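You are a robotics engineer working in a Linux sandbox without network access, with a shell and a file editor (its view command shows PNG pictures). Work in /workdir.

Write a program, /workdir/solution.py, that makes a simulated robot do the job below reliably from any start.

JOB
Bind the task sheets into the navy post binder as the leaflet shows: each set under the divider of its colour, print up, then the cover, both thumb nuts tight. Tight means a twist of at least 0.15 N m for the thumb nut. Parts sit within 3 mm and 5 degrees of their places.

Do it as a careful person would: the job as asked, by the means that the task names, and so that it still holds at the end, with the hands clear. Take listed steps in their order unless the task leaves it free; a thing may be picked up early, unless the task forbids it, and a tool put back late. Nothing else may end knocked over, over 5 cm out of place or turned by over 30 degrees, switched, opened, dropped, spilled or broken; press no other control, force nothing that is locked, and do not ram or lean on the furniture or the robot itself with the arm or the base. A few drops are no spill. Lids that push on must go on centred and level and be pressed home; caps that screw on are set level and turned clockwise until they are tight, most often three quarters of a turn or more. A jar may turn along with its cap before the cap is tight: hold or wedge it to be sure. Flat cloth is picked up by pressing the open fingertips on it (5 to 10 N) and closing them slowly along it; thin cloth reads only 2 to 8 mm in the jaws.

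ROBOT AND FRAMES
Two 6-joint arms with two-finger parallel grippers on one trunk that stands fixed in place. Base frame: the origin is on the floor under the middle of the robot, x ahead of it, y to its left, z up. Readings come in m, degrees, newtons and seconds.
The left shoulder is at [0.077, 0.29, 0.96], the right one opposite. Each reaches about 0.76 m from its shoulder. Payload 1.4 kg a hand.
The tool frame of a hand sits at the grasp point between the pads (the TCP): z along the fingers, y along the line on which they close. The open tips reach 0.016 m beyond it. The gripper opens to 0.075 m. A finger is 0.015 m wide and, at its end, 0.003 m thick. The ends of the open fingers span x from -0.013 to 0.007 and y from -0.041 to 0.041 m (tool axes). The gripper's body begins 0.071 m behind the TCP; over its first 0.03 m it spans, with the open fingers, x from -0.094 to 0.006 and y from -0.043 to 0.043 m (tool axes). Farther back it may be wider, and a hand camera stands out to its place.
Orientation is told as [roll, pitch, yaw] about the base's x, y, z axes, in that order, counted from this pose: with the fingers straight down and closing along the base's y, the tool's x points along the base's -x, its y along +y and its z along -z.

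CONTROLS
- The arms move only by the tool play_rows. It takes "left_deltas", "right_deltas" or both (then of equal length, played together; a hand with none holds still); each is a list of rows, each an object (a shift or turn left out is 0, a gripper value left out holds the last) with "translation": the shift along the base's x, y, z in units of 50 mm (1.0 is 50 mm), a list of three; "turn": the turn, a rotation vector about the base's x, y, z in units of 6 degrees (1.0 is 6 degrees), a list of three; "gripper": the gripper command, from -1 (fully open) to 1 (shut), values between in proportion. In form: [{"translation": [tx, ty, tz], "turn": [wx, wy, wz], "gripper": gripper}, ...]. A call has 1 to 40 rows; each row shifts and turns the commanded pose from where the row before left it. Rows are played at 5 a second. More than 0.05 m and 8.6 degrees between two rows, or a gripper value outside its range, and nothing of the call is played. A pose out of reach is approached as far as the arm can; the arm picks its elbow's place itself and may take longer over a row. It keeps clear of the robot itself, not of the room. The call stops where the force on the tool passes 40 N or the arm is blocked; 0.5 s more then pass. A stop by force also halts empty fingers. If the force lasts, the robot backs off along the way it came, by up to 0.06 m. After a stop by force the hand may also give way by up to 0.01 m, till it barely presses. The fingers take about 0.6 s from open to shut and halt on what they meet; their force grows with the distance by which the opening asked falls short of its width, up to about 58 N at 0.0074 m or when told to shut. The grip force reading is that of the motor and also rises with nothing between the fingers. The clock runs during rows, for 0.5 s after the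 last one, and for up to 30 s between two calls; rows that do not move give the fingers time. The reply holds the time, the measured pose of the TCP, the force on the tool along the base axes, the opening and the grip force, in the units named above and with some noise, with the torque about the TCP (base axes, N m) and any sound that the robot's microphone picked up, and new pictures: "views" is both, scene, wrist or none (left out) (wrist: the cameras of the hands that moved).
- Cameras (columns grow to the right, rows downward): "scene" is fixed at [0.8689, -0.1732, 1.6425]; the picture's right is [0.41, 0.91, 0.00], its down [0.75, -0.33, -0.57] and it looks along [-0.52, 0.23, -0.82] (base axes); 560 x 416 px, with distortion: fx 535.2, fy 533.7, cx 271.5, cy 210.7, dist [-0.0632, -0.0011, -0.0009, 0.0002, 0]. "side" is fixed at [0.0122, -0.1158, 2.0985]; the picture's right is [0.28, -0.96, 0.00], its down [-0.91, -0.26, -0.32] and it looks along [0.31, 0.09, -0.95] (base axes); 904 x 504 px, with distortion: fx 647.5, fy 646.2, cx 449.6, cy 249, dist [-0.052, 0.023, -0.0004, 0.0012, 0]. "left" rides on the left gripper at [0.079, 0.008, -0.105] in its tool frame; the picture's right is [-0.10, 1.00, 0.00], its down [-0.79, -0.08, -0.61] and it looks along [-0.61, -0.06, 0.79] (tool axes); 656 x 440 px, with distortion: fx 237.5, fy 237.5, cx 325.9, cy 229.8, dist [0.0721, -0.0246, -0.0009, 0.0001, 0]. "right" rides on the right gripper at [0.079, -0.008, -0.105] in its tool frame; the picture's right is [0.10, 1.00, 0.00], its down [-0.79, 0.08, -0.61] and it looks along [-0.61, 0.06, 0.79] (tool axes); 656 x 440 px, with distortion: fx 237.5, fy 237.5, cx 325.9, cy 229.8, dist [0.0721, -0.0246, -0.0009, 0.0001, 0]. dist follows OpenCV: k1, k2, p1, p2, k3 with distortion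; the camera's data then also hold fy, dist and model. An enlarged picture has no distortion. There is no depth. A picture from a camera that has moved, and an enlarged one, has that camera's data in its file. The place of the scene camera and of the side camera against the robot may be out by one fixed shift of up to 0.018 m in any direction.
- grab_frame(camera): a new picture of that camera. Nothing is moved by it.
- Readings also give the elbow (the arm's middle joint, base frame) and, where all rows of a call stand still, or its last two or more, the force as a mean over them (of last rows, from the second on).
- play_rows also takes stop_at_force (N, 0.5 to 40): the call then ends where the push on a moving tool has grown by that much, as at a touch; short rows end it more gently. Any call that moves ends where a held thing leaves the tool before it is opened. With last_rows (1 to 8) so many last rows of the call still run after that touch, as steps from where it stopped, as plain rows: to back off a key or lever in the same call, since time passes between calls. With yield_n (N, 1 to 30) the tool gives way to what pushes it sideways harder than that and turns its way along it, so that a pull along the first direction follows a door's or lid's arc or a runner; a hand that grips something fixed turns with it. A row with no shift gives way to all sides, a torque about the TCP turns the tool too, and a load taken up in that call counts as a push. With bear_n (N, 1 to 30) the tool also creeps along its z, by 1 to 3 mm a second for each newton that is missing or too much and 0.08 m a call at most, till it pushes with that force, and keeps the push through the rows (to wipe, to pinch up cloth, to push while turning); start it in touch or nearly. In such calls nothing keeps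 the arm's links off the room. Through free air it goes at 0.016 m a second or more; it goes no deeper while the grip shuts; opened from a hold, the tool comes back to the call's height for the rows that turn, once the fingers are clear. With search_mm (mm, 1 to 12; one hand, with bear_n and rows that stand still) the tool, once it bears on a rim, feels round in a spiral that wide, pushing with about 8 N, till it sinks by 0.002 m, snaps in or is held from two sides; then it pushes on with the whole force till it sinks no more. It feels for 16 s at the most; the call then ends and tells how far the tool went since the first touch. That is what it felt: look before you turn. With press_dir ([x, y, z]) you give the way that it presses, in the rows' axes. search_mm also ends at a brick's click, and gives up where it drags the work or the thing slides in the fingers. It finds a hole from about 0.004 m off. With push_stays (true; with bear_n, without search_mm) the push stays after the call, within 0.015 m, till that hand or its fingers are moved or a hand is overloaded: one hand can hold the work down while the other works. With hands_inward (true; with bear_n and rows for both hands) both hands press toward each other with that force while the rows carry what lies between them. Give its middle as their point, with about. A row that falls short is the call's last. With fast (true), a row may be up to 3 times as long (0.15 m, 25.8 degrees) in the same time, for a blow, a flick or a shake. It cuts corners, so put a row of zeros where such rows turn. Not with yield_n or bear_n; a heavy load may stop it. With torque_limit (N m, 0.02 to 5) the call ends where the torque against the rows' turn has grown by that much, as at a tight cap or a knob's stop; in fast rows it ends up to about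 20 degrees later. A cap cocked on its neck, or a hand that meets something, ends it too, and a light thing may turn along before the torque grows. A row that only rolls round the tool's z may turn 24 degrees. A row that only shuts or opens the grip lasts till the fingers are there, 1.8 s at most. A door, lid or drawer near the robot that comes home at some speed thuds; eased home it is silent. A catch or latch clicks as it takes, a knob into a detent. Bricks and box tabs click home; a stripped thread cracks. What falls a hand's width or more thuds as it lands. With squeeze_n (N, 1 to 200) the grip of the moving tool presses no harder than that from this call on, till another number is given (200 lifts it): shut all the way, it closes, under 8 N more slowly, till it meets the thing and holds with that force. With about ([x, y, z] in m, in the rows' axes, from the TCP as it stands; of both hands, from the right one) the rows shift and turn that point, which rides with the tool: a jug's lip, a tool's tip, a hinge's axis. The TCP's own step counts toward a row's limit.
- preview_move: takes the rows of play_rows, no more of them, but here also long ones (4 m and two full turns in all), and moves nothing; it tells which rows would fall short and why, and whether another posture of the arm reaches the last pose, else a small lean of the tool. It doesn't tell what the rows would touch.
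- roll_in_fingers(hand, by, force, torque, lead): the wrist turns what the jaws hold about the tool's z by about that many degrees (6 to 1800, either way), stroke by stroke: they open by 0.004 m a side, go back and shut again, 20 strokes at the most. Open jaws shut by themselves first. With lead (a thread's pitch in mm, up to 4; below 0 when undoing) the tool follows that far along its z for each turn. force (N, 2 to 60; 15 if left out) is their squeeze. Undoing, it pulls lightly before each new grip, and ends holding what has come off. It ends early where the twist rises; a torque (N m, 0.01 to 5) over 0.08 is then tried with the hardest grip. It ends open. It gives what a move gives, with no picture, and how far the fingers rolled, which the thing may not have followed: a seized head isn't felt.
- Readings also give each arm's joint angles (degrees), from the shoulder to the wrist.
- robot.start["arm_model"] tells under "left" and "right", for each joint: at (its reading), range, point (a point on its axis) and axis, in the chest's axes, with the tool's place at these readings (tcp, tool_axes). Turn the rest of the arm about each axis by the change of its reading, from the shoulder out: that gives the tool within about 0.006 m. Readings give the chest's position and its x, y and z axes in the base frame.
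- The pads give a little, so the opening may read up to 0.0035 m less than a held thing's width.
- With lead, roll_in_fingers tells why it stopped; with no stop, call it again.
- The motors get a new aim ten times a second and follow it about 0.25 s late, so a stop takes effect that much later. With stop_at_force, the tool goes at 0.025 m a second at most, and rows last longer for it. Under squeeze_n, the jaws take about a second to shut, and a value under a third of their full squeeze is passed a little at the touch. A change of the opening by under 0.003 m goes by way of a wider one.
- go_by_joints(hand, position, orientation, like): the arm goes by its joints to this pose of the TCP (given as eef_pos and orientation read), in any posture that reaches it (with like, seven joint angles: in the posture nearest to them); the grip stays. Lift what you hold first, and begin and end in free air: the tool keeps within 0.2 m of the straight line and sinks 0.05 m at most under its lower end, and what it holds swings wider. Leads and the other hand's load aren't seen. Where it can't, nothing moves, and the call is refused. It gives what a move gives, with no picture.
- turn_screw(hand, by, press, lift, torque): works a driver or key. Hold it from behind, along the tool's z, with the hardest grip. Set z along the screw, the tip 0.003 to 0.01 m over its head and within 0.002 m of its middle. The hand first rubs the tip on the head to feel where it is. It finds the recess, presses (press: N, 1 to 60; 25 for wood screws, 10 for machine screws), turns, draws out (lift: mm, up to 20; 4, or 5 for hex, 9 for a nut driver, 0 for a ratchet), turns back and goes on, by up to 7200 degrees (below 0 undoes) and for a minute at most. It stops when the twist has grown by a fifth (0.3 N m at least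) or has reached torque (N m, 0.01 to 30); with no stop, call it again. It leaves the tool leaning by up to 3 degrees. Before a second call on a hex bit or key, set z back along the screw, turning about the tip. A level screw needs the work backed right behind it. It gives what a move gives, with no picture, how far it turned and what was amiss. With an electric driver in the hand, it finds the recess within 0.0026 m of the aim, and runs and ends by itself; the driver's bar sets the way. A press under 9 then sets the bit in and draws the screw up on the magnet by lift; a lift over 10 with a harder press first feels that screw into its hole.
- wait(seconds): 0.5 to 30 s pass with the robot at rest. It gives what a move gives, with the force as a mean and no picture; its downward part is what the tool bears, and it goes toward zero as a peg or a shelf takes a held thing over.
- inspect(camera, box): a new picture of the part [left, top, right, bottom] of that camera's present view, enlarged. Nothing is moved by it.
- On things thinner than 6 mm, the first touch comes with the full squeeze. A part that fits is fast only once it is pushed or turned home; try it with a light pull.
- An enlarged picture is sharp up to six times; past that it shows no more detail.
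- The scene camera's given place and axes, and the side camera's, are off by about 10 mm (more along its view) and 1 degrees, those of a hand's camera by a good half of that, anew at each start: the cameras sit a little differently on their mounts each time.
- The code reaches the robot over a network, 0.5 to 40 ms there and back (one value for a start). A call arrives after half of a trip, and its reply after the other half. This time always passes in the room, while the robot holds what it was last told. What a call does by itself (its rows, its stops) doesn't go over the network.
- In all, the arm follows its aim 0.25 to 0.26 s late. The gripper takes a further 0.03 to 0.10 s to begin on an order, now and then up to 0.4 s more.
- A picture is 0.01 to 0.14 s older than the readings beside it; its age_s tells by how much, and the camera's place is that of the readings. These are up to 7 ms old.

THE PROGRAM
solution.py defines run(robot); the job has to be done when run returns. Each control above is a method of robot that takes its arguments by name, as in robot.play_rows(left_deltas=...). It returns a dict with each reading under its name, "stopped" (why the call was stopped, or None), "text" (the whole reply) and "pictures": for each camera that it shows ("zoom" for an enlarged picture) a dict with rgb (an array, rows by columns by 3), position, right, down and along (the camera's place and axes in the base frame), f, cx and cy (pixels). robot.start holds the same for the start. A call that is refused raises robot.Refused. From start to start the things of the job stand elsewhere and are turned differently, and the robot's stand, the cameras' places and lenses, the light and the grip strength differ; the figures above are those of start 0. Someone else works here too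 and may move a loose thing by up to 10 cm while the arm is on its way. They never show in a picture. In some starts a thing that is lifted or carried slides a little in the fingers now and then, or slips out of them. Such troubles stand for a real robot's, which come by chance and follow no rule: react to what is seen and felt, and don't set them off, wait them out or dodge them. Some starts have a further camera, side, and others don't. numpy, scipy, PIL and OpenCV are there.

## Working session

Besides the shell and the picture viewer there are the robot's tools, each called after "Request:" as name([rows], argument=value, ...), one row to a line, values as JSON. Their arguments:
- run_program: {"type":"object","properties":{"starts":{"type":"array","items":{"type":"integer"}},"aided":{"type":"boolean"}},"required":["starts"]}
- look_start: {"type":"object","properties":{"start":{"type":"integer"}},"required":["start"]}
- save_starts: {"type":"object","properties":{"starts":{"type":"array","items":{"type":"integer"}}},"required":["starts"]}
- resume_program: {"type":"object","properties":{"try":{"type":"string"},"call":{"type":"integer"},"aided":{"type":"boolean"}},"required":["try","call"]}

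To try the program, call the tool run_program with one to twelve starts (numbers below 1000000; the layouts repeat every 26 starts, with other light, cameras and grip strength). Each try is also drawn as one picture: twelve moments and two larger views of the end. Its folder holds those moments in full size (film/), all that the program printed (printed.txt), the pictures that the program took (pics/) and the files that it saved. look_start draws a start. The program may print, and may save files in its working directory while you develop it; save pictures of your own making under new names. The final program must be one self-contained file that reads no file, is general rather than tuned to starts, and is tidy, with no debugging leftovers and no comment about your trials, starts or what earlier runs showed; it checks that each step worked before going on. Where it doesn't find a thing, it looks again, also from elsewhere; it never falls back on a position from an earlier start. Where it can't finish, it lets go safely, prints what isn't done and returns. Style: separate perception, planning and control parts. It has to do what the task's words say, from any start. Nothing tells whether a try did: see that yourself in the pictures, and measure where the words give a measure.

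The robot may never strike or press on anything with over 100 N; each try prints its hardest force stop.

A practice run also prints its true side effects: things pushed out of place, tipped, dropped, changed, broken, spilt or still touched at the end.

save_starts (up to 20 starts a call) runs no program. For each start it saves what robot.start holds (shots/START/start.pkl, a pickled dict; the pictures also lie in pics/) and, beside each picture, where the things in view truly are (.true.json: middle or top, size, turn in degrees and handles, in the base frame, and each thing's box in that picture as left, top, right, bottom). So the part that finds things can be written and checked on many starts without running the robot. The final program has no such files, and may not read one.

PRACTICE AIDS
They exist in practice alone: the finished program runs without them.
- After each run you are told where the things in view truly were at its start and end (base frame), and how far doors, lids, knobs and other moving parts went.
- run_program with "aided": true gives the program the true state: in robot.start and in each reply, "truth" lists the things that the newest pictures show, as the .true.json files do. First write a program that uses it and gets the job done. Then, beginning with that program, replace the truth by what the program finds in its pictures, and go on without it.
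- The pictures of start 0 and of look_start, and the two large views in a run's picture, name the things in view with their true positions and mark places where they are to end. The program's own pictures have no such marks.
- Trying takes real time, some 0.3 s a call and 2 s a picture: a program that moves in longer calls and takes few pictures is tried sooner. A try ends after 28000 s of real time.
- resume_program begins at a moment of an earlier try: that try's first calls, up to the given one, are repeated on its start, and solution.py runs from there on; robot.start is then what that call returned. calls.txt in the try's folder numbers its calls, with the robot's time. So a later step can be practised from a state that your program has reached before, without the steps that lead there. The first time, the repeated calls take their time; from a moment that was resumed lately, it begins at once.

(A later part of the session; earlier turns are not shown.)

Request:
run_program(starts=[157,158,159,160,161,162,163,165,166,167,170,171])

```text
start 157: the program ran to its end; ended at 893 s after 524 calls; force stops 0; side effects: none; picture: runs/039_start157/film.png
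truly, at the start (base frame, m): navy post binder middle [0.464, 0.311, 0.767], turned -19.0 degrees; yellow task sheet set middle [0.47, -0.073, 0.83], turned -90.0 degrees; yellow divider middle [0.47, -0.165, 0.837], turned 90.0 degrees; pink task sheet set middle [0.47, -0.135, 0.83], turned -90.0 degrees; pink divider middle [0.47, 0.021, 0.837], turned 90.0 degrees; blue task sheet set middle [0.47, -0.011, 0.83], turned -90.0 degrees; blue divider middle [0.47, -0.103, 0.837], turned 90.0 degrees; navy binder cover middle [0.47, -0.042, 0.841], turned -90.0 degrees; thumb nut middle [0.369, 0.121, 0.757], turned -147.0 degrees; thumb nut middle [0.516, -0.236, 0.757], turned 114.0 degrees; highlighter cap middle [0.609, -0.311, 0.759], turned 178.0 degrees; desk sorter middle [0.47, -0.05, 0.776], turned -90.0 degrees; binder leaflet middle [0.706, 0.219, 0.883], turned -89.0 degrees; highlighter middle [0.612, -0.263, 0.759], turned 177.0 degrees; marker pen cap middle [0.654, -0.301, 0.759], turned 2.0 degrees
truly, at the end (base frame, m): navy post binder middle [0.43, 0.405, 0.767], turned -91.0 degrees; yellow divider middle [0.43, 0.402, 0.759], turned -91.0 degrees; pink divider middle [0.43, 0.403, 0.766], turned -91.0 degrees; navy binder cover middle [0.43, 0.405, 0.775], turned -91.0 degrees; thumb nut middle [0.471, 0.471, 0.783], turned -92.0 degrees; thumb nut middle [0.391, 0.472, 0.783], turned 160.0 degrees; highlighter cap middle [0.609, -0.311, 0.759], turned 178.0 degrees
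truly, parts that move: stapler arm turns from 0 (shut) to 9 (open) degrees: -0 at the start, -0 to -0 on the way, -0 at the end
The binder is complete.
calls 524 clock 893.2

start 158: the program ran to its end; ended at 853 s after 532 calls; force stops 0; side effects: none; picture: runs/039_start158/film.png
truly, at the start (base frame, m): navy post binder middle [0.424, 0.223, 0.767], turned 160.0 degrees; yellow task sheet set middle [0.413, -0.12, 0.83], turned -75.0 degrees; yellow divider middle [0.414, -0.212, 0.837], turned 90.0 degrees; pink task sheet set middle [0.413, -0.182, 0.83], turned -75.0 degrees; pink divider middle [0.413, -0.026, 0.837], turned 90.0 degrees; blue task sheet set middle [0.413, -0.058, 0.83], turned -75.0 degrees; blue divider middle [0.413, -0.15, 0.837], turned 90.0 degrees; navy binder cover middle [0.413, -0.089, 0.841], turned -76.0 degrees; thumb nut middle [0.497, 0.005, 0.763], turned -168.0 degrees; thumb nut middle [0.345, -0.268, 0.757], turned 48.0 degrees; desk sorter middle [0.413, -0.097, 0.776], turned -90.0 degrees; binder leaflet middle [0.672, 0.172, 0.883], turned -90.0 degrees; highlighter cap middle [0.559, -0.361, 0.759], turned 178.0 degrees; highlighter middle [0.562, -0.313, 0.759], turned 177.0 degrees; glue stick cap middle [0.59, -0.14, 0.831], turned -90.0 degrees; marker pen cap middle [0.604, -0.351, 0.759], turned 2.0 degrees
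truly, at the end (base frame, m): navy post binder middle [0.425, 0.375, 0.767], turned -101.0 degrees; yellow task sheet set middle [0.425, 0.38, 0.756], turned -101.0 degrees; yellow divider middle [0.424, 0.373, 0.759], turned -101.0 degrees; pink task sheet set middle [0.425, 0.38, 0.763], turned -101.0 degrees; pink divider middle [0.424, 0.373, 0.766], turned -101.0 degrees; navy binder cover middle [0.424, 0.375, 0.775], turned -101.0 degrees; thumb nut middle [0.477, 0.433, 0.783], turned -115.0 degrees; thumb nut middle [0.399, 0.449, 0.783], turned 169.0 degrees; highlighter cap middle [0.559, -0.361, 0.759], turned 178.0 degrees; highlighter middle [0.562, -0.313, 0.759], turned 177.0 degrees; marker pen cap middle [0.604, -0.351, 0.759], turned 2.0 degrees; marker pen middle [0.602, -0.303, 0.759], turned 3.0 degrees; desk sorter middle [0.413, -0.097, 0.776], turned -90.0 degrees; glue stick cap middle [0.59, -0.14, 0.831], turned -90.0 degrees
truly, parts that move: stapler arm turns from 0 (shut) to 9 (open) degrees: -0 at the start, -0 to -0 on the way, -0 at the end
The binder is complete.
calls 532 clock 852.9

start 159: the program ran to its end; ended at 828 s after 503 calls; force stops 0; side effects: none; picture: runs/039_start159/film.png
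truly, at the start (base frame, m): navy post binder middle [0.427, 0.25, 0.767], turned 60.0 degrees; yellow task sheet set middle [0.42, -0.123, 0.83], turned -90.0 degrees; yellow divider middle [0.42, -0.215, 0.837], turned 90.0 degrees; pink task sheet set middle [0.42, -0.185, 0.83], turned -90.0 degrees; pink divider middle [0.42, -0.029, 0.837], turned 90.0 degrees; blue task sheet set middle [0.42, -0.061, 0.83], turned -90.0 degrees; blue divider middle [0.42, -0.153, 0.837], turned 90.0 degrees; navy binder cover middle [0.42, -0.092, 0.841], turned -90.0 degrees; thumb nut middle [0.434, 0.078, 0.757], turned 8.0 degrees; thumb nut middle [0.285, -0.001, 0.757], turned -65.0 degrees; desk sorter middle [0.42, -0.1, 0.776], turned -90.0 degrees; highlighter cap middle [0.56, -0.361, 0.759], turned 178.0 degrees; highlighter middle [0.562, -0.313, 0.759], turned 177.0 degrees; binder leaflet middle [0.68, 0.155, 0.883], turned -90.0 degrees; marker pen cap middle [0.604, -0.351, 0.759], turned 2.0 degrees; marker pen middle [0.602, -0.303, 0.759], turned 3.0 degrees
truly, at the end (base frame, m): navy post binder middle [0.442, 0.387, 0.767], turned -101.0 degrees; yellow task sheet set middle [0.442, 0.391, 0.756], turned -101.0 degrees; yellow divider middle [0.441, 0.384, 0.759], turned -101.0 degrees; pink task sheet set middle [0.442, 0.391, 0.763], turned -101.0 degrees; pink divider middle [0.441, 0.384, 0.766], turned -101.0 degrees; blue task sheet set middle [0.442, 0.391, 0.769], turned -101.0 degrees; blue divider middle [0.441, 0.384, 0.772], turned -101.0 degrees; navy binder cover middle [0.441, 0.386, 0.775], turned -101.0 degrees; thumb nut middle [0.416, 0.46, 0.783], turned 73.0 degrees; thumb nut middle [0.494, 0.445, 0.783], turned -67.0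 degrees; highlighter cap middle [0.56, -0.361, 0.759], turned 178.0 degrees; highlighter middle [0.562, -0.313, 0.759], turned 177.0 degrees; marker pen cap middle [0.604, -0.351, 0.759], turned 2.0 degrees; marker pen middle [0.602, -0.303, 0.759], turned 3.0 degrees; desk sorter middle [0.42, -0.1, 0.776], turned -90.0 degrees
truly, parts that move: stapler arm turns from 0 (shut) to 9 (open) degrees: -0 at the start, -0 to -0 on the way, -0 at the end
Trying again: the yellow task sheet set slipped out of the fingers.
The binder is complete.
calls 503 clock 827.9

start 160: the program ran to its end; ended at 904 s after 615 calls; force stops 0; side effects: none; picture: runs/039_start160/film.png
truly, at the start (base frame, m): navy post binder middle [0.466, 0.132, 0.767], turned 103.0 degrees; yellow task sheet set middle [0.457, -0.191, 0.83], turned -106.0 degrees; yellow divider middle [0.465, -0.282, 0.837], turned 95.0 degrees; pink task sheet set middle [0.462, -0.253, 0.83], turned -106.0 degrees; pink divider middle [0.449, -0.097, 0.837], turned 95.0 degrees; blue task sheet set middle [0.451, -0.129, 0.83], turned -106.0 degrees; blue divider middle [0.46, -0.22, 0.837], turned 95.0 degrees; navy binder cover middle [0.454, -0.16, 0.841], turned -105.0 degrees; thumb nut middle [0.358, -0.076, 0.763], turned -72.0 degrees; thumb nut middle [0.375, -0.031, 0.758], turned 6.0 degrees; desk sorter middle [0.455, -0.168, 0.776], turned -85.0 degrees; glue stick cap middle [0.64, -0.19, 0.831], turned -90.0 degrees; glue stick middle [0.64, -0.19, 0.793], turned -90.0 degrees; highlighter middle [0.612, -0.363, 0.759], turned 177.0 degrees; binder leaflet middle [0.726, 0.109, 0.883], turned -91.0 degrees; highlighter cap middle [0.609, -0.411, 0.759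], turned 178.0 degrees
truly, at the end (base frame, m): navy post binder middle [0.451, 0.382, 0.767], turned -108.0 degrees; yellow task sheet set middle [0.452, 0.387, 0.756], turned -108.0 degrees; yellow divider middle [0.449, 0.38, 0.759], turned -108.0 degrees; pink task sheet set middle [0.452, 0.387, 0.763], turned -108.0 degrees; pink divider middle [0.451, 0.38, 0.766], turned -108.0 degrees; navy binder cover middle [0.45, 0.383, 0.775], turned -108.0 degrees; thumb nut middle [0.433, 0.458, 0.783], turned -1.0 degrees; thumb nut middle [0.509, 0.434, 0.783], turned 154.0 degrees; desk sorter middle [0.455, -0.168, 0.776], turned -85.0 degrees; highlighter cap middle [0.609, -0.411, 0.759], turned 178.0 degrees; highlighter middle [0.612, -0.363, 0.759], turned 177.0 degrees
truly, parts that move: stapler arm turns from 0 (shut) to 9 (open) degrees: -0 at the start, -0 to -0 on the way, -0 at the end
Trying again: the pink divider does not go onto the posts.
The binder is complete.
calls 615 clock 904.5

start 161: the program ran to its end; ended at 468 s after 324 calls; force stops 1, the hardest at 40 N; side effects: none; picture: runs/039_start161/film.png
truly, at the start (base frame, m): navy post binder middle [0.476, 0.157, 0.767], turned -112.0 degrees; yellow task sheet set middle [0.458, -0.253, 0.83], turned -85.0 degrees; yellow divider middle [0.448, -0.344, 0.837], turned 83.0 degrees; pink task sheet set middle [0.451, -0.315, 0.83], turned -85.0 degrees; pink divider middle [0.47, -0.159, 0.837], turned 83.0 degrees; blue task sheet set middle [0.466, -0.191, 0.83], turned -85.0 degrees; blue divider middle [0.455, -0.283, 0.837], turned 83.0 degrees; navy binder cover middle [0.462, -0.222, 0.841], turned -85.0 degrees; thumb nut middle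 [0.453, -0.043, 0.757], turned -73.0 degrees; thumb nut middle [0.544, -0.115, 0.763], turned 179.0 degrees; desk sorter middle [0.461, -0.23, 0.776], turned -97.0 degrees; highlighter cap middle [0.609, -0.461, 0.759], turned 178.0 degrees
truly, at the end (base frame, m): navy post binder middle [0.474, 0.354, 0.767], turned -107.0 degrees; yellow task sheet set middle [0.474, 0.359, 0.756], turned -107.0 degrees; yellow divider middle [0.472, 0.352, 0.759], turned -107.0 degrees; pink task sheet set middle [0.474, 0.359, 0.763], turned -107.0 degrees; pink divider middle [0.473, 0.352, 0.766], turned -107.0 degrees; blue task sheet set middle [0.475, 0.359, 0.769], turned -107.0 degrees; blue divider middle [0.473, 0.352, 0.772], turned -107.0 degrees; navy binder cover middle [0.473, 0.354, 0.776], turned -107.0 degrees; thumb nut middle [0.453, -0.043, 0.757], turned -73.0 degrees; thumb nut middle [0.547, -0.11, 0.763], turned 176.0 degrees; desk sorter middle [0.458, -0.219, 0.776], turned -100.0 degrees; highlighter cap middle [0.609, -0.461, 0.759], turned 178.0 degrees; highlighter middle [0.612, -0.413, 0.759], turned 177.0 degrees; glue stick cap middle [0.64, -0.24, 0.831], turned -90.0 degrees; marker pen cap middle [0.654, -0.451, 0.759], turned 2.0 degrees; marker pen middle [0.652, -0.403, 0.759], turned 3.0 degrees
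Trying again: the right arm did not get through: stopped in row 6 (right hand): the force on the tool passed its limit at 40 N (the readings are from after the stop); the commanded pose is now the measured one.
Trying again: the right arm did not get through: it fell short.
Trying again: the right arm did not get through: it fell short.
Trying again: the right arm did not get through: it fell short.
Trying again: the sorter is not where it was.
Trying again: the right arm did not get through: it fell short.
Trying again: the right arm did not get through: it fell short.
Stopped: the right arm did not get through: it fell short.
Not done: the nut of post 1 is not tight; the nut of post 2 is not tight.
calls 324 clock 467.9

start 162: the program ran to its end; ended at 845 s after 516 calls; force stops 0; side effects: none; picture: runs/039_start162/film.png
truly, at the start (base frame, m): navy post binder middle [0.407, 0.198, 0.767], turned 168.0 degrees; yellow task sheet set middle [0.436, -0.127, 0.83], turned -91.0 degrees; yellow divider middle [0.434, -0.219, 0.837], turned 89.0 degrees; pink task sheet set middle [0.435, -0.189, 0.83], turned -91.0 degrees; pink divider middle [0.438, -0.033, 0.837], turned 89.0 degrees; blue task sheet set middle [0.437, -0.065, 0.83], turned -91.0 degrees; blue divider middle [0.435, -0.157, 0.837], turned 89.0 degrees; navy binder cover middle [0.437, -0.096, 0.841], turned -91.0 degrees; thumb nut middle [0.3, -0.051, 0.757], turned -4.0 degrees; thumb nut middle [0.398, -0.391, 0.757], turned -100.0 degrees; desk sorter middle [0.437, -0.104, 0.776], turned -91.0 degrees; binder leaflet middle [0.675, 0.11, 0.883], turned -90.0 degrees; highlighter cap middle [0.559, -0.411, 0.759], turned 178.0 degrees; highlighter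 middle [0.562, -0.363, 0.759], turned 177.0 degrees; marker pen cap middle [0.604, -0.401, 0.759], turned 2.0 degrees; marker pen middle [0.602, -0.353, 0.759], turned 3.0 degrees
truly, at the end (base frame, m): navy post binder middle [0.429, 0.392, 0.767], turned -102.0 degrees; yellow task sheet set middle [0.43, 0.396, 0.756], turned -102.0 degrees; yellow divider middle [0.429, 0.389, 0.759], turned -102.0 degrees; pink task sheet set middle [0.43, 0.396, 0.763], turned -102.0 degrees; pink divider middle [0.429, 0.389, 0.766], turned -102.0 degrees; navy binder cover middle [0.429, 0.391, 0.775], turned -102.0 degrees; thumb nut middle [0.483, 0.449, 0.783], turned 18.0 degrees; thumb nut middle [0.404, 0.466, 0.783], turned -51.0 degrees; highlighter cap middle [0.559, -0.411, 0.759], turned 178.0 degrees; highlighter middle [0.562, -0.363, 0.759], turned 177.0 degrees; marker pen cap middle [0.604, -0.401, 0.759], turned 2.0 degrees; marker pen middle [0.602, -0.353, 0.759], turned 3.0 degrees; glue stick cap middle [0.59, -0.19, 0.831], turned -90.0 degrees
truly, parts that move: stapler arm turns from 0 (shut) to 9 (open) degrees: -0 at the start, -0 to -0 on the way, -0 at the end
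The binder is complete.
calls 516 clock 845.4

start 163: the program ran to its end; ended at 885 s after 555 calls; force stops 0; side effects: none; picture: runs/039_start163/film.png
truly, at the start (base frame, m): navy post binder middle [0.379, 0.25, 0.767], turned 66.0 degrees; yellow task sheet set middle [0.372, -0.129, 0.83], turned -90.0 degrees; yellow divider middle [0.373, -0.221, 0.837], turned 90.0 degrees; pink task sheet set middle [0.373, -0.191, 0.83], turned -90.0 degrees; pink divider middle [0.372, -0.035, 0.837], turned 90.0 degrees; blue task sheet set middle [0.372, -0.067, 0.83], turned -90.0 degrees; blue divider middle [0.372, -0.159, 0.837], turned 90.0 degrees; navy binder cover middle [0.372, -0.098, 0.841], turned -90.0 degrees; thumb nut middle [0.458, 0.08, 0.757], turned 65.0 degrees; thumb nut middle [0.227, 0.092, 0.757], turned 112.0 degrees; binder leaflet middle [0.63, 0.155, 0.883], turned -90.0 degrees; highlighter cap middle [0.509, -0.361, 0.759], turned 178.0 degrees; highlighter middle [0.512, -0.313, 0.759], turned 177.0 degrees; marker pen cap middle [0.554, -0.351, 0.759], turned 2.0 degrees; marker pen middle [0.552, -0.303, 0.759], turned 3.0 degrees; desk sorter middle [0.372, -0.106, 0.776], turned -90.0 degrees
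truly, at the end (base frame, m): navy post binder middle [0.388, 0.439, 0.767], turned -84.0 degrees; yellow task sheet set middle [0.387, 0.444, 0.756], turned -84.0 degrees; yellow divider middle [0.388, 0.437, 0.759], turned -84.0 degrees; pink task sheet set middle [0.387, 0.444, 0.763], turned -84.0 degrees; pink divider middle [0.388, 0.437, 0.766], turned -84.0 degrees; blue task sheet set middle [0.388, 0.444, 0.769], turned -84.0 degrees; blue divider middle [0.388, 0.437, 0.772], turned -84.0 degrees; navy binder cover middle [0.388, 0.439, 0.775], turned -84.0 degrees; thumb nut middle [0.342, 0.502, 0.783], turned 137.0 degrees; thumb nut middle [0.421, 0.51, 0.783], turned -98.0 degrees; highlighter cap middle [0.509, -0.361, 0.759], turned 178.0 degrees; highlighter middle [0.512, -0.313, 0.759], turned 177.0 degrees; marker pen cap middle [0.554, -0.351, 0.759], turned 2.0 degrees; marker pen middle [0.552, -0.303, 0.759], turned 3.0 degrees; desk sorter middle [0.372, -0.106, 0.776], turned -90.0 degrees; glue stick cap middle [0.54, -0.14, 0.831], turned -90.0 degrees
truly, parts that move: stapler arm turns from 0 (shut) to 9 (open) degrees: -0 at the start, -0 to -0 on the way, -0 at the end
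Trying again: the blue task sheet set does not go onto the posts.
The binder is complete.
calls 555 clock 885.1

start 165: the program ran to its end; ended at 951 s after 603 calls; force stops 0; side effects: none; picture: runs/039_start165/film.png
truly, at the start (base frame, m): navy post binder middle [0.416, 0.25, 0.767], turned 126.0 degrees; yellow task sheet set middle [0.403, -0.122, 0.83], turned -99.0 degrees; yellow divider middle [0.4, -0.213, 0.837], turned 88.0 degrees; pink task sheet set middle [0.401, -0.184, 0.83], turned -99.0 degrees; pink divider middle [0.406, -0.027, 0.837], turned 88.0 degrees; blue task sheet set middle [0.405, -0.06, 0.83], turned -99.0 degrees; blue divider middle [0.402, -0.151, 0.837], turned 88.0 degrees; navy binder cover middle [0.404, -0.091, 0.841], turned -99.0 degrees; thumb nut middle [0.298, 0.04, 0.76], turned 20.0 degrees; thumb nut middle [0.417, 0.018, 0.763], turned -106.0 degrees; desk sorter middle [0.404, -0.099, 0.776], turned -92.0 degrees; highlighter cap middle [0.559, -0.361, 0.759], turned 178.0 degrees; binder leaflet middle [0.68, 0.155, 0.883], turned -90.0 degrees; highlighter middle [0.562, -0.313, 0.759], turned 177.0 degrees; glue stick cap middle [0.59, -0.14, 0.831], turned -90.0 degrees; marker pen cap middle [0.604, -0.351, 0.759], turned 2.0 degrees
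truly, at the end (base frame, m): navy post binder middle [0.407, 0.44, 0.767], turned -116.0 degrees; yellow task sheet set middle [0.409, 0.445, 0.756], turned -116.0 degrees; yellow divider middle [0.405, 0.438, 0.759], turned -116.0 degrees; pink task sheet set middle [0.409, 0.445, 0.763], turned -116.0 degrees; pink divider middle [0.405, 0.438, 0.766], turned -116.0 degrees; blue task sheet set middle [0.409, 0.445, 0.769], turned -116.0 degrees; blue divider middle [0.405, 0.438, 0.772], turned -116.0 degrees; navy binder cover middle [0.406, 0.44, 0.775], turned -116.0 degrees; thumb nut middle [0.401, 0.518, 0.783], turned 46.0 degrees; thumb nut middle [0.472, 0.483, 0.783], turned -120.0 degrees; highlighter cap middle [0.559, -0.361, 0.759], turned 178.0 degrees; highlighter middle [0.562, -0.313, 0.759], turned 177.0 degrees; marker pen cap middle [0.604, -0.351, 0.759], turned 2.0 degrees; marker pen middle [0.602, -0.303, 0.759], turned 3.0 degrees; desk sorter middle [0.404, -0.099, 0.776], turned -92.0 degrees
Trying again: the blue task sheet set slipped out of the fingers.
The binder is complete.
calls 603 clock 950.9

start 166: the program ran to its end; ended at 791 s after 503 calls; force stops 0; side effects: none; picture: runs/039_start166/film.png
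truly, at the start (base frame, m): navy post binder middle [0.459, 0.339, 0.767], turned -112.0 degrees; yellow task sheet set middle [0.473, -0.025, 0.83], turned -97.0 degrees; yellow divider middle [0.474, -0.116, 0.837], turned 91.0 degrees; pink task sheet set middle [0.474, -0.087, 0.83], turned -97.0 degrees; pink divider middle [0.472, 0.07, 0.837], turned 91.0 degrees; blue task sheet set middle [0.472, 0.037, 0.83], turned -97.0 degrees; blue divider middle [0.474, -0.054, 0.837], turned 91.0 degrees; navy binder cover middle [0.473, 0.006, 0.841], turned -96.0 degrees; thumb nut middle [0.431, 0.116, 0.763], turned -111.0 degrees; thumb nut middle [0.517, 0.148, 0.757], turned -7.0 degrees; desk sorter middle [0.473, -0.002, 0.776], turned -89.0 degrees; highlighter cap middle [0.609, -0.261, 0.759], turned 178.0 degrees; binder leaflet middle [0.718, 0.269, 0.883], turned -89.0 degrees; highlighter middle [0.612, -0.213, 0.759], turned 177.0 degrees; marker pen cap middle [0.654, -0.251, 0.759], turned 2.0 degrees
truly, at the end (base frame, m): navy post binder middle [0.456, 0.35, 0.767], turned -114.0 degrees; yellow task sheet set middle [0.457, 0.355, 0.756], turned -115.0 degrees; yellow divider middle [0.454, 0.348, 0.759], turned -115.0 degrees; pink task sheet set middle [0.457, 0.355, 0.763], turned -115.0 degrees; pink divider middle [0.454, 0.349, 0.766], turned -114.0 degrees; blue task sheet set middle [0.457, 0.355, 0.769], turned -114.0 degrees; blue divider middle [0.454, 0.348, 0.772], turned -115.0 degrees; navy binder cover middle [0.455, 0.35, 0.775], turned -115.0 degrees; thumb nut middle [0.52, 0.395, 0.783], turned -112.0 degrees; thumb nut middle [0.447, 0.428, 0.783], turned 113.0 degrees; highlighter cap middle [0.609, -0.261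, 0.759], turned 178.0 degrees
truly, parts that move: stapler arm turns from 0 (shut) to 9 (open) degrees: -0 at the start, -0 to -0 on the way, -0 at the end
Trying again: the yellow task sheet set does not go onto the posts.
The binder is complete.
calls 503 clock 791.4

start 167: the program ran to its end; ended at 869 s after 554 calls; force stops 0; side effects: none; picture: runs/039_start167/film.png
truly, at the start (base frame, m): navy post binder middle [0.446, 0.109, 0.767], turned 82.0 degrees; yellow task sheet set middle [0.459, -0.24, 0.83], turned -77.0 degrees; yellow divider middle [0.461, -0.332, 0.837], turned 92.0 degrees; pink task sheet set middle [0.461, -0.302, 0.83], turned -77.0 degrees; pink divider middle [0.456, -0.146, 0.837], turned 92.0 degrees; blue task sheet set middle [0.457, -0.178, 0.83], turned -77.0 degrees; blue divider middle [0.46, -0.27, 0.837], turned 92.0 degrees; navy binder cover middle [0.458, -0.209, 0.841], turned -78.0 degrees; thumb nut middle [0.517, -0.106, 0.763], turned 75.0 degrees; thumb nut middle [0.491, -0.038, 0.757], turned -104.0 degrees; desk sorter middle [0.458, -0.217, 0.776], turned -88.0 degrees; glue stick cap middle [0.64, -0.24, 0.831], turned -90.0 degrees; glue stick middle [0.64, -0.24, 0.793], turned -90.0 degrees; binder leaflet middle [0.688, 0.06, 0.883], turned -89.0 degrees; highlighter middle [0.612, -0.413, 0.759], turned 177.0 degrees
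truly, at the end (base frame, m): navy post binder middle [0.443, 0.382, 0.767], turned -74.0 degrees; yellow task sheet set middle [0.442, 0.386, 0.756], turned -74.0 degrees; yellow divider middle [0.444, 0.38, 0.759], turned -74.0 degrees; pink task sheet set middle [0.442, 0.386, 0.763], turned -74.0 degrees; pink divider middle [0.444, 0.38, 0.766], turned -74.0 degrees; blue task sheet set middle [0.442, 0.386, 0.769], turned -74.0 degrees; blue divider middle [0.443, 0.38, 0.772], turned -74.0 degrees; navy binder cover middle [0.443, 0.382, 0.775], turned -74.0 degrees; thumb nut middle [0.387, 0.436, 0.783], turned -177.0 degrees; thumb nut middle [0.464, 0.458, 0.783], turned -50.0 degrees; desk sorter middle [0.458, -0.217, 0.776], turned -88.0 degrees; highlighter cap middle [0.609, -0.461, 0.759], turned 178.0 degrees; highlighter middle [0.612, -0.413, 0.759], turned 177.0 degrees; glue stick cap middle [0.64, -0.24, 0.831], turned -90.0 degrees; marker pen middle [0.652, -0.403, 0.759], turned 3.0 degrees; marker pen cap middle [0.654, -0.451, 0.759], turned 2.0 degrees
truly, parts that move: stapler arm turns from 0 (shut) to 9 (open) degrees: -0 at the start, -0 to -0 on the way, -0 at the end
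The binder is complete.
calls 554 clock 869.4

start 170: the program ran to its end; ended at 817 s after 500 calls; force stops 0; side effects: none; picture: runs/039_start170/film.png
truly, at the start (base frame, m): navy post binder middle [0.433, 0.225, 0.767], turned -176.0 degrees; yellow task sheet set middle [0.415, -0.198, 0.83], turned -94.0 degrees; yellow divider middle [0.408, -0.289, 0.837], turned 86.0 degrees; pink task sheet set middle [0.411, -0.26, 0.83], turned -94.0 degrees; pink divider middle [0.423, -0.104, 0.837], turned 86.0 degrees; blue task sheet set middle [0.42, -0.136, 0.83], turned -94.0 degrees; blue divider middle [0.413, -0.227, 0.837], turned 86.0 degrees; navy binder cover middle [0.418, -0.167, 0.841], turned -94.0 degrees; thumb nut middle [0.366, 0.027, 0.757], turned 175.0 degrees; thumb nut middle [0.466, 0.06, 0.757], turned -177.0 degrees; highlighter cap middle [0.559, -0.411, 0.759], turned 178.0 degrees; desk sorter middle [0.417, -0.175, 0.776], turned -94.0 degrees; binder leaflet middle [0.669, 0.104, 0.883], turned -89.0 degrees; highlighter middle [0.562, -0.363, 0.759], turned 177.0 degrees; marker pen cap middle [0.604, -0.401, 0.759], turned 2.0 degrees; marker pen middle [0.602, -0.353, 0.759], turned 3.0 degrees
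truly, at the end (base frame, m): navy post binder middle [0.421, 0.397, 0.767], turned -102.0 degrees; yellow task sheet set middle [0.421, 0.402, 0.756], turned -102.0 degrees; yellow divider middle [0.42, 0.395, 0.759], turned -102.0 degrees; pink task sheet set middle [0.421, 0.402, 0.763], turned -102.0 degrees; pink divider middle [0.42, 0.395, 0.766], turned -102.0 degrees; blue task sheet set middle [0.421, 0.402, 0.769], turned -102.0 degrees; blue divider middle [0.42, 0.395, 0.772], turned -102.0 degrees; navy binder cover middle [0.42, 0.397, 0.775], turned -102.0 degrees; thumb nut middle [0.474, 0.454, 0.783], turned -138.0 degrees; thumb nut middle [0.396, 0.471, 0.783], turned -115.0 degrees; highlighter cap middle [0.559, -0.411, 0.759], turned 178.0 degrees; highlighter middle [0.562, -0.363, 0.759], turned 177.0 degrees; desk sorter middle [0.417, -0.175, 0.776], turned -94.0 degrees; marker pen cap middle [0.604, -0.401, 0.759], turned 2.0 degrees; marker pen middle [0.602, -0.353, 0.759], turned 3.0 degrees; glue stick cap middle [0.59, -0.19, 0.831], turned -90.0 degrees
truly, parts that move: stapler arm turns from 0 (shut) to 9 (open) degrees: -0 at the start, -0 to -0 on the way, -0 at the end
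The binder is complete.
calls 500 clock 817.1

start 171: the program ran to its end; ended at 840 s after 508 calls; force stops 0; side effects: none; picture: runs/039_start171/film.png
truly, at the start (base frame, m): navy post binder middle [0.47, 0.106, 0.767], turned -106.0 degrees; yellow task sheet set middle [0.47, -0.223, 0.83], turned -90.0 degrees; yellow divider middle [0.47, -0.315, 0.837], turned 90.0 degrees; pink task sheet set middle [0.47, -0.285, 0.83], turned -90.0 degrees; pink divider middle [0.47, -0.129, 0.837], turned 90.0 degrees; blue task sheet set middle [0.47, -0.161, 0.83], turned -90.0 degrees; blue divider middle [0.47, -0.253, 0.837], turned 90.0 degrees; navy binder cover middle [0.47, -0.192, 0.841], turned -90.0 degrees; thumb nut middle [0.447, -0.38, 0.757], turned -134.0 degrees; thumb nut middle [0.421, -0.044, 0.757], turned 28.0 degrees; desk sorter middle [0.47, -0.2, 0.776], turned -90.0 degrees; glue stick cap middle [0.64, -0.24, 0.831], turned -90.0 degrees; glue stick middle [0.64, -0.24, 0.793], turned -90.0 degrees; highlighter middle [0.612, -0.413, 0.759], turned 177.0 degrees
truly, at the end (base frame, m): navy post binder middle [0.482, 0.364, 0.767], turned -106.0 degrees; yellow task sheet set middle [0.482, 0.368, 0.756], turned -106.0 degrees; yellow divider middle [0.48, 0.362, 0.759], turned -106.0 degrees; pink task sheet set middle [0.482, 0.369, 0.763], turned -106.0 degrees; pink divider middle [0.48, 0.361, 0.766], turned -106.0 degrees; navy binder cover middle [0.481, 0.363, 0.775], turned -106.0 degrees; thumb nut middle [0.539, 0.417, 0.783], turned -54.0 degrees; thumb nut middle [0.462, 0.439, 0.783], turned 147.0 degrees; desk sorter middle [0.47, -0.2, 0.776], turned -90.0 degrees; highlighter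 cap middle [0.609, -0.461, 0.759], turned 178.0 degrees; highlighter middle [0.612, -0.413, 0.759], turned 177.0 degrees
truly, parts that move: stapler arm turns from 0 (shut) to 9 (open) degrees: -0 at the start, -0 to -0 on the way, -0 at the end
The binder is complete.
calls 508 clock 840.5
```

```bash
cd /workdir/runs/039_start161; ls; ls snap; grep -n "fasten" log.txt | head -3; n=$(grep -n "> fasten" log.txt | head -1 | cut -d: -f1); tail -n +$n log.txt | cut -c1-220 | head -150
```

```text
calls.txt
film
film.png
log.txt
m
pics
printed.txt
snap
solution.py
116.pkl
148.pkl
157.pkl
164.pkl
167.pkl
170.pkl
178.pkl
179.pkl
193.pkl
216.pkl
222.pkl
256.pkl
258.pkl
285.pkl
287.pkl
29.pkl
320.pkl
86.pkl
start.pkltail: invalid number of lines: ‘+’
```

View /workdir/runs/039_start161/film.png

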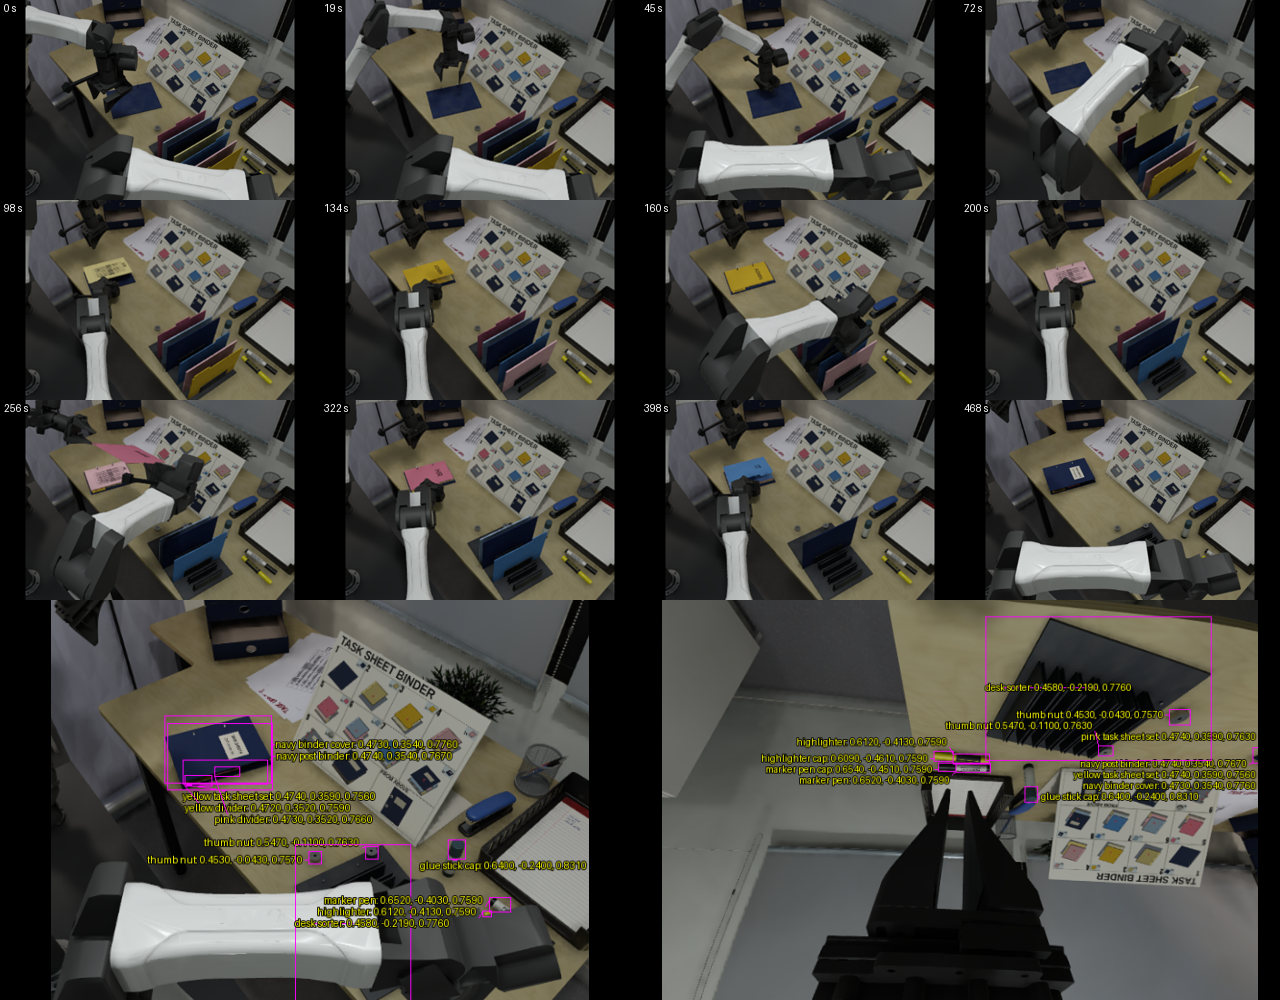

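```bash
cd /workdir/runs/039_start161; grep -v "holes \[\[" log.txt | awk '$1>=146' | cut -c1-200 | grep -v " m[0-9]* left .* True" | head -170
```

```text
 146  199.6   > flatten pink task sheet set
 146  199.6    > watch_posts
 148  199.6    > top_sheet left .
 148  199.6     = -0.0 
 148  199.6  snap bind_sheet
 148  199.6  > bind_sheet pink divider
 148  199.6   > watch_posts
 148  199.6   > take_sheet pink divider
 151  207.9    m52 right sorter: True 0.75 0.71 1050 d [-4.3 -0.8  1.6 -0.3  0.7  0.1]
 151  207.9    m53 right pink divider: True 0.77 0.76 292 d [ 0.3  1.1  0.1 -0.1 -0.   0.1]
 153  211.1    > shut 0.0 0.004
 154  212.0     = True right 1.5 F 4
 155  214.2   > present_sheet pink divider
 155  214.2    > watch_posts
 156  216.7    STOP play_rows stopped in row 6 (right hand): the force on the tool passed its limit at 40 N (the readings are from after the stop); the commanded pose is now the measured one
 156  216.7    ! the right arm did not get through: stopped in row 6 (right hand): the force on the tool passed its limit at 40 N (the readings are from after the stop); the commanded pose is now the 
 156  216.7   ! the right arm did not get through: stopped in row 6 (right hand): the force on the tool passed its limit at 40 N (the readings are from after the stop); the commanded pose is now the m
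 156  216.7  PRINT Trying again: the right arm did not get through: stopped in row 6 (right hand): the force on the tool passed its limit at 40 N (the readings are from after the stop); the commanded 
 156  216.7  > back_off
 157  218.2  snap bind_sheet
 157  218.2  > bind_sheet pink divider
 157  218.2   > present_sheet pink divider
 157  218.2    > watch_posts
 160  225.1    m55 left pink task sheet set: False 0.00 0.00 0 d [0. 0. 0. 0. 0. 0.]
 160  225.1    m56 left binder: False 0.56 0.43 25 d [ 0.1  0.1  0.   0.  -0.   0. ]
 161  230.6    > find left binder
 161  230.6     > find_binder left
 162  230.6      spot left binder 0.77 [ 465.3  356.1  750.    -0.    -0.  -108.3]
 163  230.6      m59 left pink task sheet set: False 0.79 0.79 241 d [11.5 -2.7 -0.4  0.1 -0.3  2.2]
 164  230.6      = True 
 164  230.6    > watch_posts
 164  230.6    snap hand_over
 164  230.6    > hand_over pink divider right
 167  241.8     ! the right arm did not get through: it fell short
 167  241.8    ! the right arm did not get through: it fell short
 167  241.8   ! the right arm did not get through: it fell short
 167  241.8  PRINT Trying again: the right arm did not get through: it fell short.
 167  241.8  > back_off
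 167  241.8  snap bind_sheet
 167  241.8  > bind_sheet pink divider
 167  241.8   > present_sheet pink divider
 167  241.8    > watch_posts
 167  241.8     > look_at left [0.491, 0.4, 0.78]
 168  244.2      = True 
 170  244.2    snap hand_over
 170  244.2    > hand_over pink divider right
 172  248.6     > look_at left [0.418, 0.05, 1.102]
 172  248.6      = False 
 175  259.5     > take_hold left pink divider .
 175  259.5      > shut 0.0 0.004
 176  260.6       = True left 1.5 F 2
 178  263.5    snap hand_over
 178  263.5    > hand_over pink divider left
 179  270.2     ! the right arm did not get through: it fell short
 179  270.2    ! the right arm did not get through: it fell short
 179  270.2   ! the right arm did not get through: it fell short
 179  270.2  PRINT Trying again: the right arm did not get through: it fell short.
 179  270.2  > back_off
 179  270.2  snap bind_sheet
 179  270.2  > bind_sheet pink divider
 179  270.2   > present_sheet pink divider
 179  270.2    snap hand_over
 179  270.2    > hand_over pink divider left
 181  273.0     > look_at right [0.422, 0.051, 1.098]
 181  273.0      = False 
 185  282.4     > take_hold right pink divider .
 185  282.4      > shut 0.0 0.004
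 186  283.3       = True right 1.5 F 2
 188  286.6    > watch_posts
 188  286.6     > look_at left [0.491, 0.401, 0.78]
 189  292.5      = True 
 192  298.3    ! the right arm did not get through: it fell short
 192  298.3   ! the right arm did not get through: it fell short
 192  298.3  PRINT Trying again: the right arm did not get through: it fell short.
 192  298.3  > back_off
 193  299.6  snap bind_sheet
 193  299.6  > bind_sheet pink divider
 193  299.6   > present_sheet pink divider
 193  299.6    > watch_posts
 196  300.8   > thread pink divider
 211  312.0   > release_sheet pink divider
 214  319.5   > flatten pink divider
 214  319.5    > watch_posts
 216  319.5    > top_sheet left .
 216  319.5     = 0.0 
 216  319.5  snap bind_sheet
 216  319.5  > bind_sheet blue task sheet set
 216  319.5   > watch_posts
 216  319.5   > take_sheet blue task sheet set
 219  326.8    m76 right sorter: False 0.41 0.33 855 d [-3.3  7.9 -2.   1.   0.5 -0.1]
 219  326.8    > find right sorter
 219  326.8     > find_sorter right
 220  326.8      spot right sorter 0.39 [ 490.9 -216.9  750.     0.     0.    -9.9]
 220  326.8      m77 right sorter: True 0.65 0.63 808 d [-32.8   0.5  -1.8  -0.1   0.3   0.2]
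 220  326.8      = True 
 220  326.8    ! the sorter is not where it was
 220  326.8   ! the sorter is not where it was
 220  326.8  PRINT Trying again: the sorter is not where it was.
 220  326.8  > back_off
 222  330.9  snap bind_sheet
 222  330.9  > bind_sheet blue task sheet set
 222  330.9   > watch_posts
 222  330.9   > take_sheet blue task sheet set
 225  332.6    m78 right sorter: True 0.72 0.70 809 d [-0.1 -1.1 -3.5  0.3  0.4  0.2]
 225  332.6    m79 right blue task sheet set: True 0.96 0.96 241 d [ 0.2  0.5 -0.1 -0.   0.   0. ]
 229  337.4    > shut 0.003 0.006
 230  338.4     = True right 4.1 F 4
 231  340.5   > present_sheet blue task sheet set
 231  340.5    > watch_posts
 234  347.1   > thread blue task sheet set
 251  359.3   > release_sheet blue task sheet set
 254  366.3   > flatten blue task sheet set
 254  366.3    > watch_posts
 256  366.3    > top_sheet left .
 256  366.3     = 0.0 
 256  366.3  snap bind_sheet
 256  366.3  > bind_sheet blue divider
 256  366.3   > watch_posts
 256  366.3   > take_sheet blue divider
 258  373.7    ! the right arm did not get through: it fell short
 258  373.7   ! the right arm did not get through: it fell short
 258  373.7  PRINT Trying again: the right arm did not get through: it fell short.
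 258  373.7  > back_off
 258  373.7  snap bind_sheet
 258  373.7  > bind_sheet blue divider
 258  373.7   > watch_posts
 258  373.7   > take_sheet blue divider
 260  374.4    m89 right sorter: True 0.80 0.79 572 d [-1.9 -0.8 -0.  -0.7  0.3  0. ]
 260  374.4    m90 right blue divider: True 0.83 0.82 308 d [-0.4  0.2 -1.1 -0.  -0.5  0.1]
 262  377.9    > shut 0.0 0.004
 263  378.8     = True right 1.1 F 4
 264  384.3   > present_sheet blue divider
 264  384.3    > watch_posts
 267  393.8   > thread blue divider
 280  403.4   > release_sheet blue divider
 283  411.0   > flatten blue divider
 283  411.0    > watch_posts
 285  411.0    > top_sheet left .
 285  411.0     = -0.0 
 285  411.0  snap bind_sheet
 285  411.0  > bind_sheet navy binder cover
 285  411.0   > watch_posts
 285  411.0   > take_sheet navy binder cover
 287  418.8    ! the right arm did not get through: it fell short
 287  418.8   ! the right arm did not get through: it fell short
 287  418.8  PRINT Trying again: the right arm did not get through: it fell short.
 287  418.8  > back_off
 287  418.8  snap bind_sheet
 287  418.8  > bind_sheet navy binder cover
 287  418.8   > watch_posts
 287  418.8   > take_sheet navy binder cover
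 289  419.7    m100 right sorter: True 0.87 0.86 322 d [-2.4 -3.3 -0.7 -0.6  0.4 -0.2]
 289  419.7    m101 right navy binder cover: True 0.87 0.86 249 d [ 0.3  0.9 -1.1  0.1 -0.5  0. ]
 292  423.8    > shut 0.001 0.005
 293  424.7     = True right 2.2 F 4
 294  427.0   > present_sheet navy binder cover
 294  427.0    > watch_posts
 297  434.1   > thread navy binder cover
 314  446.1   > release_sheet navy binder cover
 317  453.1   > flatten navy binder cover
 317  453.1    > watch_posts
 319  453.1    > top_sheet left .
 319  453.1     = 0.001 
 320  460.4  PRINT Stopped: the right arm did not get through: it fell short.
 320  460.4  snap finish
 320  460.4  > finish
 320  460.4   > let_go left
 322  464.7   > let_go right
 324  467.9  PRINT Not done: the nut of post 1 is not tight; the nut of post 2 is not tight.
```

```bash
cd /workdir/dev; cat src/50_plan.py; sed -n 140,182p /workdir/runs/039_start161/calls.txt | cut -c1-260
```

```text
# =============================================================================================
# Planning
# =============================================================================================

JOINT_MARGIN = np.array([4, 4, 14, 4, 12, 4]) * DEG
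TRANSIT_CLEARANCE = 20 * MM
ARM_GAP = 15 * MM       # the arms keep this much farther from each other than from things


def upright(x, y, z, yaw=0.0, tilt=0.0, lean=0.0):
    """A tool pose with the fingers down, tilted away from its camera's side, leant to the left, then turned."""
    return shift(x, y, z) @ turn(0, 0, yaw) @ turn(lean, 0, 0) @ FINGERS_DOWN @ turn(0, -tilt, 0)


class Room:
    """The free room of one arm, as the scene stands now. Joint angles are true ones."""

    def __init__(self, scene, hand, without=(), opening=None, empty=False, alone=False):
        self.arm = scene.belief.arms[hand]
        self.here = scene.belief.true_joints(hand)
        self.error = self.here - scene.belief.joints[hand]
        self.opening = scene.belief.opening[hand] if opening is None else opening
        self.load = None if empty else scene.load(hand)
        self.solids = scene.solids(without)
        self.other = None if alone else scene.balls(OTHER[hand])
        self.front, self.back, self.margin = scene.front, scene.back, JOINT_MARGIN

    def slack(self, joints):
        return self.arm.slack(joints - self.error, self.margin)

    def clearance(self, joints):
        centres, radii = arm_balls(self.arm, joints, self.opening, self.load)
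        gap = np.min([(box_distance(centres, pose, box) - radii).min(-1) for pose, box in self.solids], 0)
        if self.other is not None:
            gap = np.minimum(gap, ball_gap(centres, radii, *self.other) - ARM_GAP)
        if self.load is not None:
            load = centres[..., -len(self.load):, :]
            apart = np.linalg.norm(load[..., None, :] - centres[..., None, :6, :], axis=-1)
            over_desk = load[..., 0].mean(-1) - self.front - 0.01
            gap = np.minimum(gap, np.minimum((apart - radii[:6]).min((-1, -2)), over_desk))
        return gap

    def reach(self, pose, near=None, clearance=None):
        """Joint angles for a tool pose, or None if it is out of reach or has less than that clearance."""
        joints = self.arm.solve(pose, near)
        if joints is None or self.slack(joints) < 0 or (clearance is not None and self.clearance(joints) < clearance):
            return None
        return joints

    def hand_clearance(self, pose, opening):
        balls = hand_balls(opening)
        return min((box_distance(move(pose, balls[:, :3]), *solid) - balls[:, 3]).min() for solid in self.solids)

    def visit(self, poses, near=None, partly=False):
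        """Joint angles for poses that lie near each other; None, or those of the first ones, if one is out of reach."""
        path = []
        for pose in poses:
            near = self.reach(pose, near)
            if near is None:
                return np.array(path) if partly else None
            path.append(near)

    def ease(self, poses):
        """From 1 up if the arm is at ease at all these poses in the air, below zero if one cannot be had."""
        path = self.visit(poses)
        if path is None:
            return -1.0
        return min(self.slack(path).min() / (12 * DEG), (self.clearance(path).min() - 0.015) / 0.025)

    def extent(self, poses, clearance, near=None):
        """How many of a run of poses the arm gets through, and from 0 to 1 how far it keeps from its limits."""
        path = self.visit(poses, near, partly=True)
        count = int(np.argmax(np.r_[self.clearance(path) < clearance, True])) if len(path) else 0
        return count, min(1.0, self.slack(path[:count]).min() / (10 * DEG)) if count else 0.0

    def line(self, poses, near=None, clearance=None):
        """Joint angles along straight ways through poses, or None."""
        path = [self.reach(poses[0], near)]
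        for start, end in zip(poses, poses[1:]):
            step = to_step(inverse(start) @ end)
            count = int(max(np.linalg.norm(step[:3]) / 0.012, np.linalg.norm(step[3:]) / (5 * DEG))) + 1
            for i in range(1, count + 1):
                if path[-1] is not None:
                    path.append(self.reach(between(start, end, i / count), path[-1]))
        if path[-1] is None or (clearance is not None and self.clearance(np.array(path)).min() < clearance):
            return None

    def route(self, goal):
        """A way through free air to the goal's joint angles: straight if it can be, else by random trees."""
        ends = np.array([self.here, goal])
        at_ends, slack = self.clearance(ends) - 2 * MM, min(0.0, self.slack(ends).min() - 1e-3)

        def free(a, b):
            steps = np.linspace(a, b, int(np.abs(b - a).max() / (2 * DEG)) + 2)
            for part in (steps[::-4], steps):
                eased = (at_ends + 0.06 * np.linalg.norm(part[:, None] - ends, axis=2)).min(1)
                if (self.clearance(part) < np.minimum(wanted, eased)).any():
                    return False
            return self.slack(b) >= slack

        for wanted in (TRANSIT_CLEARANCE, TRANSIT_CLEARANCE / 2):
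            path = ends if free(*ends) else tree_search(ends, free)
            if path is not None:
                return path if self.load is None else self.lowered(path, free)
        raise Trouble("no free way for the arm")

    def lowered(self, path, free):
        """Bend a way so that the load keeps low and over the middle of the desk."""
        def price(joints):
            load = (self.arm.forward(joints) @ np.r_[self.load[:, :3].mean(0), 1])[..., :3]
            return (0.15 + load[..., 2] - DESK_Z + 1.5 * np.abs(load[..., 0] - (self.front + self.back) / 2)
                    + 12 * np.maximum(0, 2 * TRANSIT_CLEARANCE - self.clearance(joints)))

        path = np.vstack([np.linspace(a, b, int(np.abs(b - a).max() / (25 * DEG)) + 2)[:-1]
                          for a, b in zip(path, path[1:])] + [path[-1]])
        prices, rng = price(path), np.random.default_rng(0)
        for sigma, i in itertools.product(np.geomspace(9, 3, 10) * DEG, range(1, len(path) - 1)):
            smooth = (2 * path[i] + path[i - 1] + path[i + 1]) / 4
            tries = np.vstack([path[i]] + [base + sigma * rng.normal(size=(20, 6)) for base in (smooth, path[i])])
            own = price(tries)
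            costs = sum(np.linalg.norm(tries - path[j], axis=1) ** 1.5 * (own + prices[j]) for j in (i - 1, i + 1))
            for k in np.argsort(costs)[:3]:
                if k == 0 or (free(path[i - 1], tries[k]) and free(tries[k], path[i + 1])):
                    path[i], prices[i] = tries[k], own[k]
                    break
        return path


def tree_search(ends, free):
    """Grow a random tree from each end. Returns a way if they meet, else None."""
    rng = np.random.default_rng(0)
    trees = [[(ends[0], None)], [(ends[1], None)]]
    for attempt in range(1500):
        aim = ends[0] + rng.random() * (ends[1] - ends[0]) + rng.normal(size=6) * rng.uniform(8, 35) * DEG
        own, other = trees[attempt % 2], trees[1 - attempt % 2]
        parent = min(own, key=lambda node: np.linalg.norm(node[0] - aim))
        step = aim - parent[0]
        joints = parent[0] + step * min(1.0, 25 * DEG / np.linalg.norm(step))
        if not free(parent[0], joints):
            continue
        own.append((joints, parent))
        partner = min(other, key=lambda node: np.linalg.norm(node[0] - joints))
        if free(joints, partner[0]):
            path = branch(own[-1])[::-1] + branch(partner)
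            return shortened(path if attempt % 2 == 0 else path[::-1], free)
    return None


def ball_gap(centres, radii, other_centres, other_radii):
    squares = (np.square(centres).sum(-1)[..., None] + np.square(other_centres).sum(-1)
               - 2 * centres @ other_centres.T)
    return (np.sqrt(np.maximum(squares, 0)) - radii[:, None] - other_radii).min((-1, -2))


def branch(node):
    return [node[0]] + (branch(node[1]) if node[1] else [])


def shortened(path, free):
    for _ in range(2):
        points = [a + (b - a) * share for a, b in zip(path, path[1:]) for share in (0, 0.5)] + [path[-1]]
        path, at = [points[0]], 0
        while at < len(points) - 1:
            at = next((i for i in range(len(points) - 1, at + 1, -1) if free(points[at], points[i])), at + 1)
            path.append(points[at])


GAZE = unit(np.array([0.0, -0.32, 1.0]))     # in a hand camera's frame: clear of the fingers


def viewpoints(scene, hand, point, distance=0.27, yaws=(0, -25, 25, -50, 50, -75, 75), tilts=(0, 12, 24, 36)):
    """Joint angles, the likeliest first, at which a hand's camera has a point in view above the fingers."""
    room = Room(scene, hand)
    in_tool = move(scene.pose(f"{hand} camera", hand), distance * GAZE)
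    ways = itertools.product(yaws, tilts)
    for yaw, tilt in sorted(ways, key=lambda way: abs(way[0] - yaws[0]) + 2 * way[1] + 50 * scene.whim()):
        joints = room.reach(upright(*point, yaw * DEG, tilt * DEG) @ shift(*-in_tool), clearance=TRANSIT_CLEARANCE)
        if joints is not None:
            yield joints


140 191.4 s play_rows
141 192.1 s play_rows
142 192.1 s grab_frame
143 192.2 s inspect
144 193.8 s play_rows
145 198.5 s play_rows
146 199.6 s play_rows
147 199.6 s grab_frame
148 199.7 s inspect
149 202.5 s play_rows
150 207.9 s play_rows
151 207.9 s grab_frame
152 209.4 s play_rows
153 211.1 s play_rows
154 212.0 s play_rows
155 214.2 s play_rows
156 216.7 s play_rows
157 218.2 s play_rows
158 225.1 s play_rows
159 225.1 s grab_frame
160 225.1 s inspect
161 230.6 s play_rows
162 230.6 s grab_frame
163 231.8 s inspect
164 232.3 s inspect
165 236.1 s play_rows
166 237.0 s play_rows
167 241.8 s play_rows
168 244.2 s play_rows
169 244.2 s grab_frame
170 244.2 s inspect
171 247.7 s play_rows
172 248.6 s play_rows
173 255.7 s play_rows
174 258.8 s play_rows
175 259.5 s play_rows
176 260.6 s play_rows
177 261.6 s play_rows
178 263.5 s play_rows
179 270.2 s play_rows
180 272.2 s play_rows
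181 273.0 s play_rows
182 279.0 s play_rows
```

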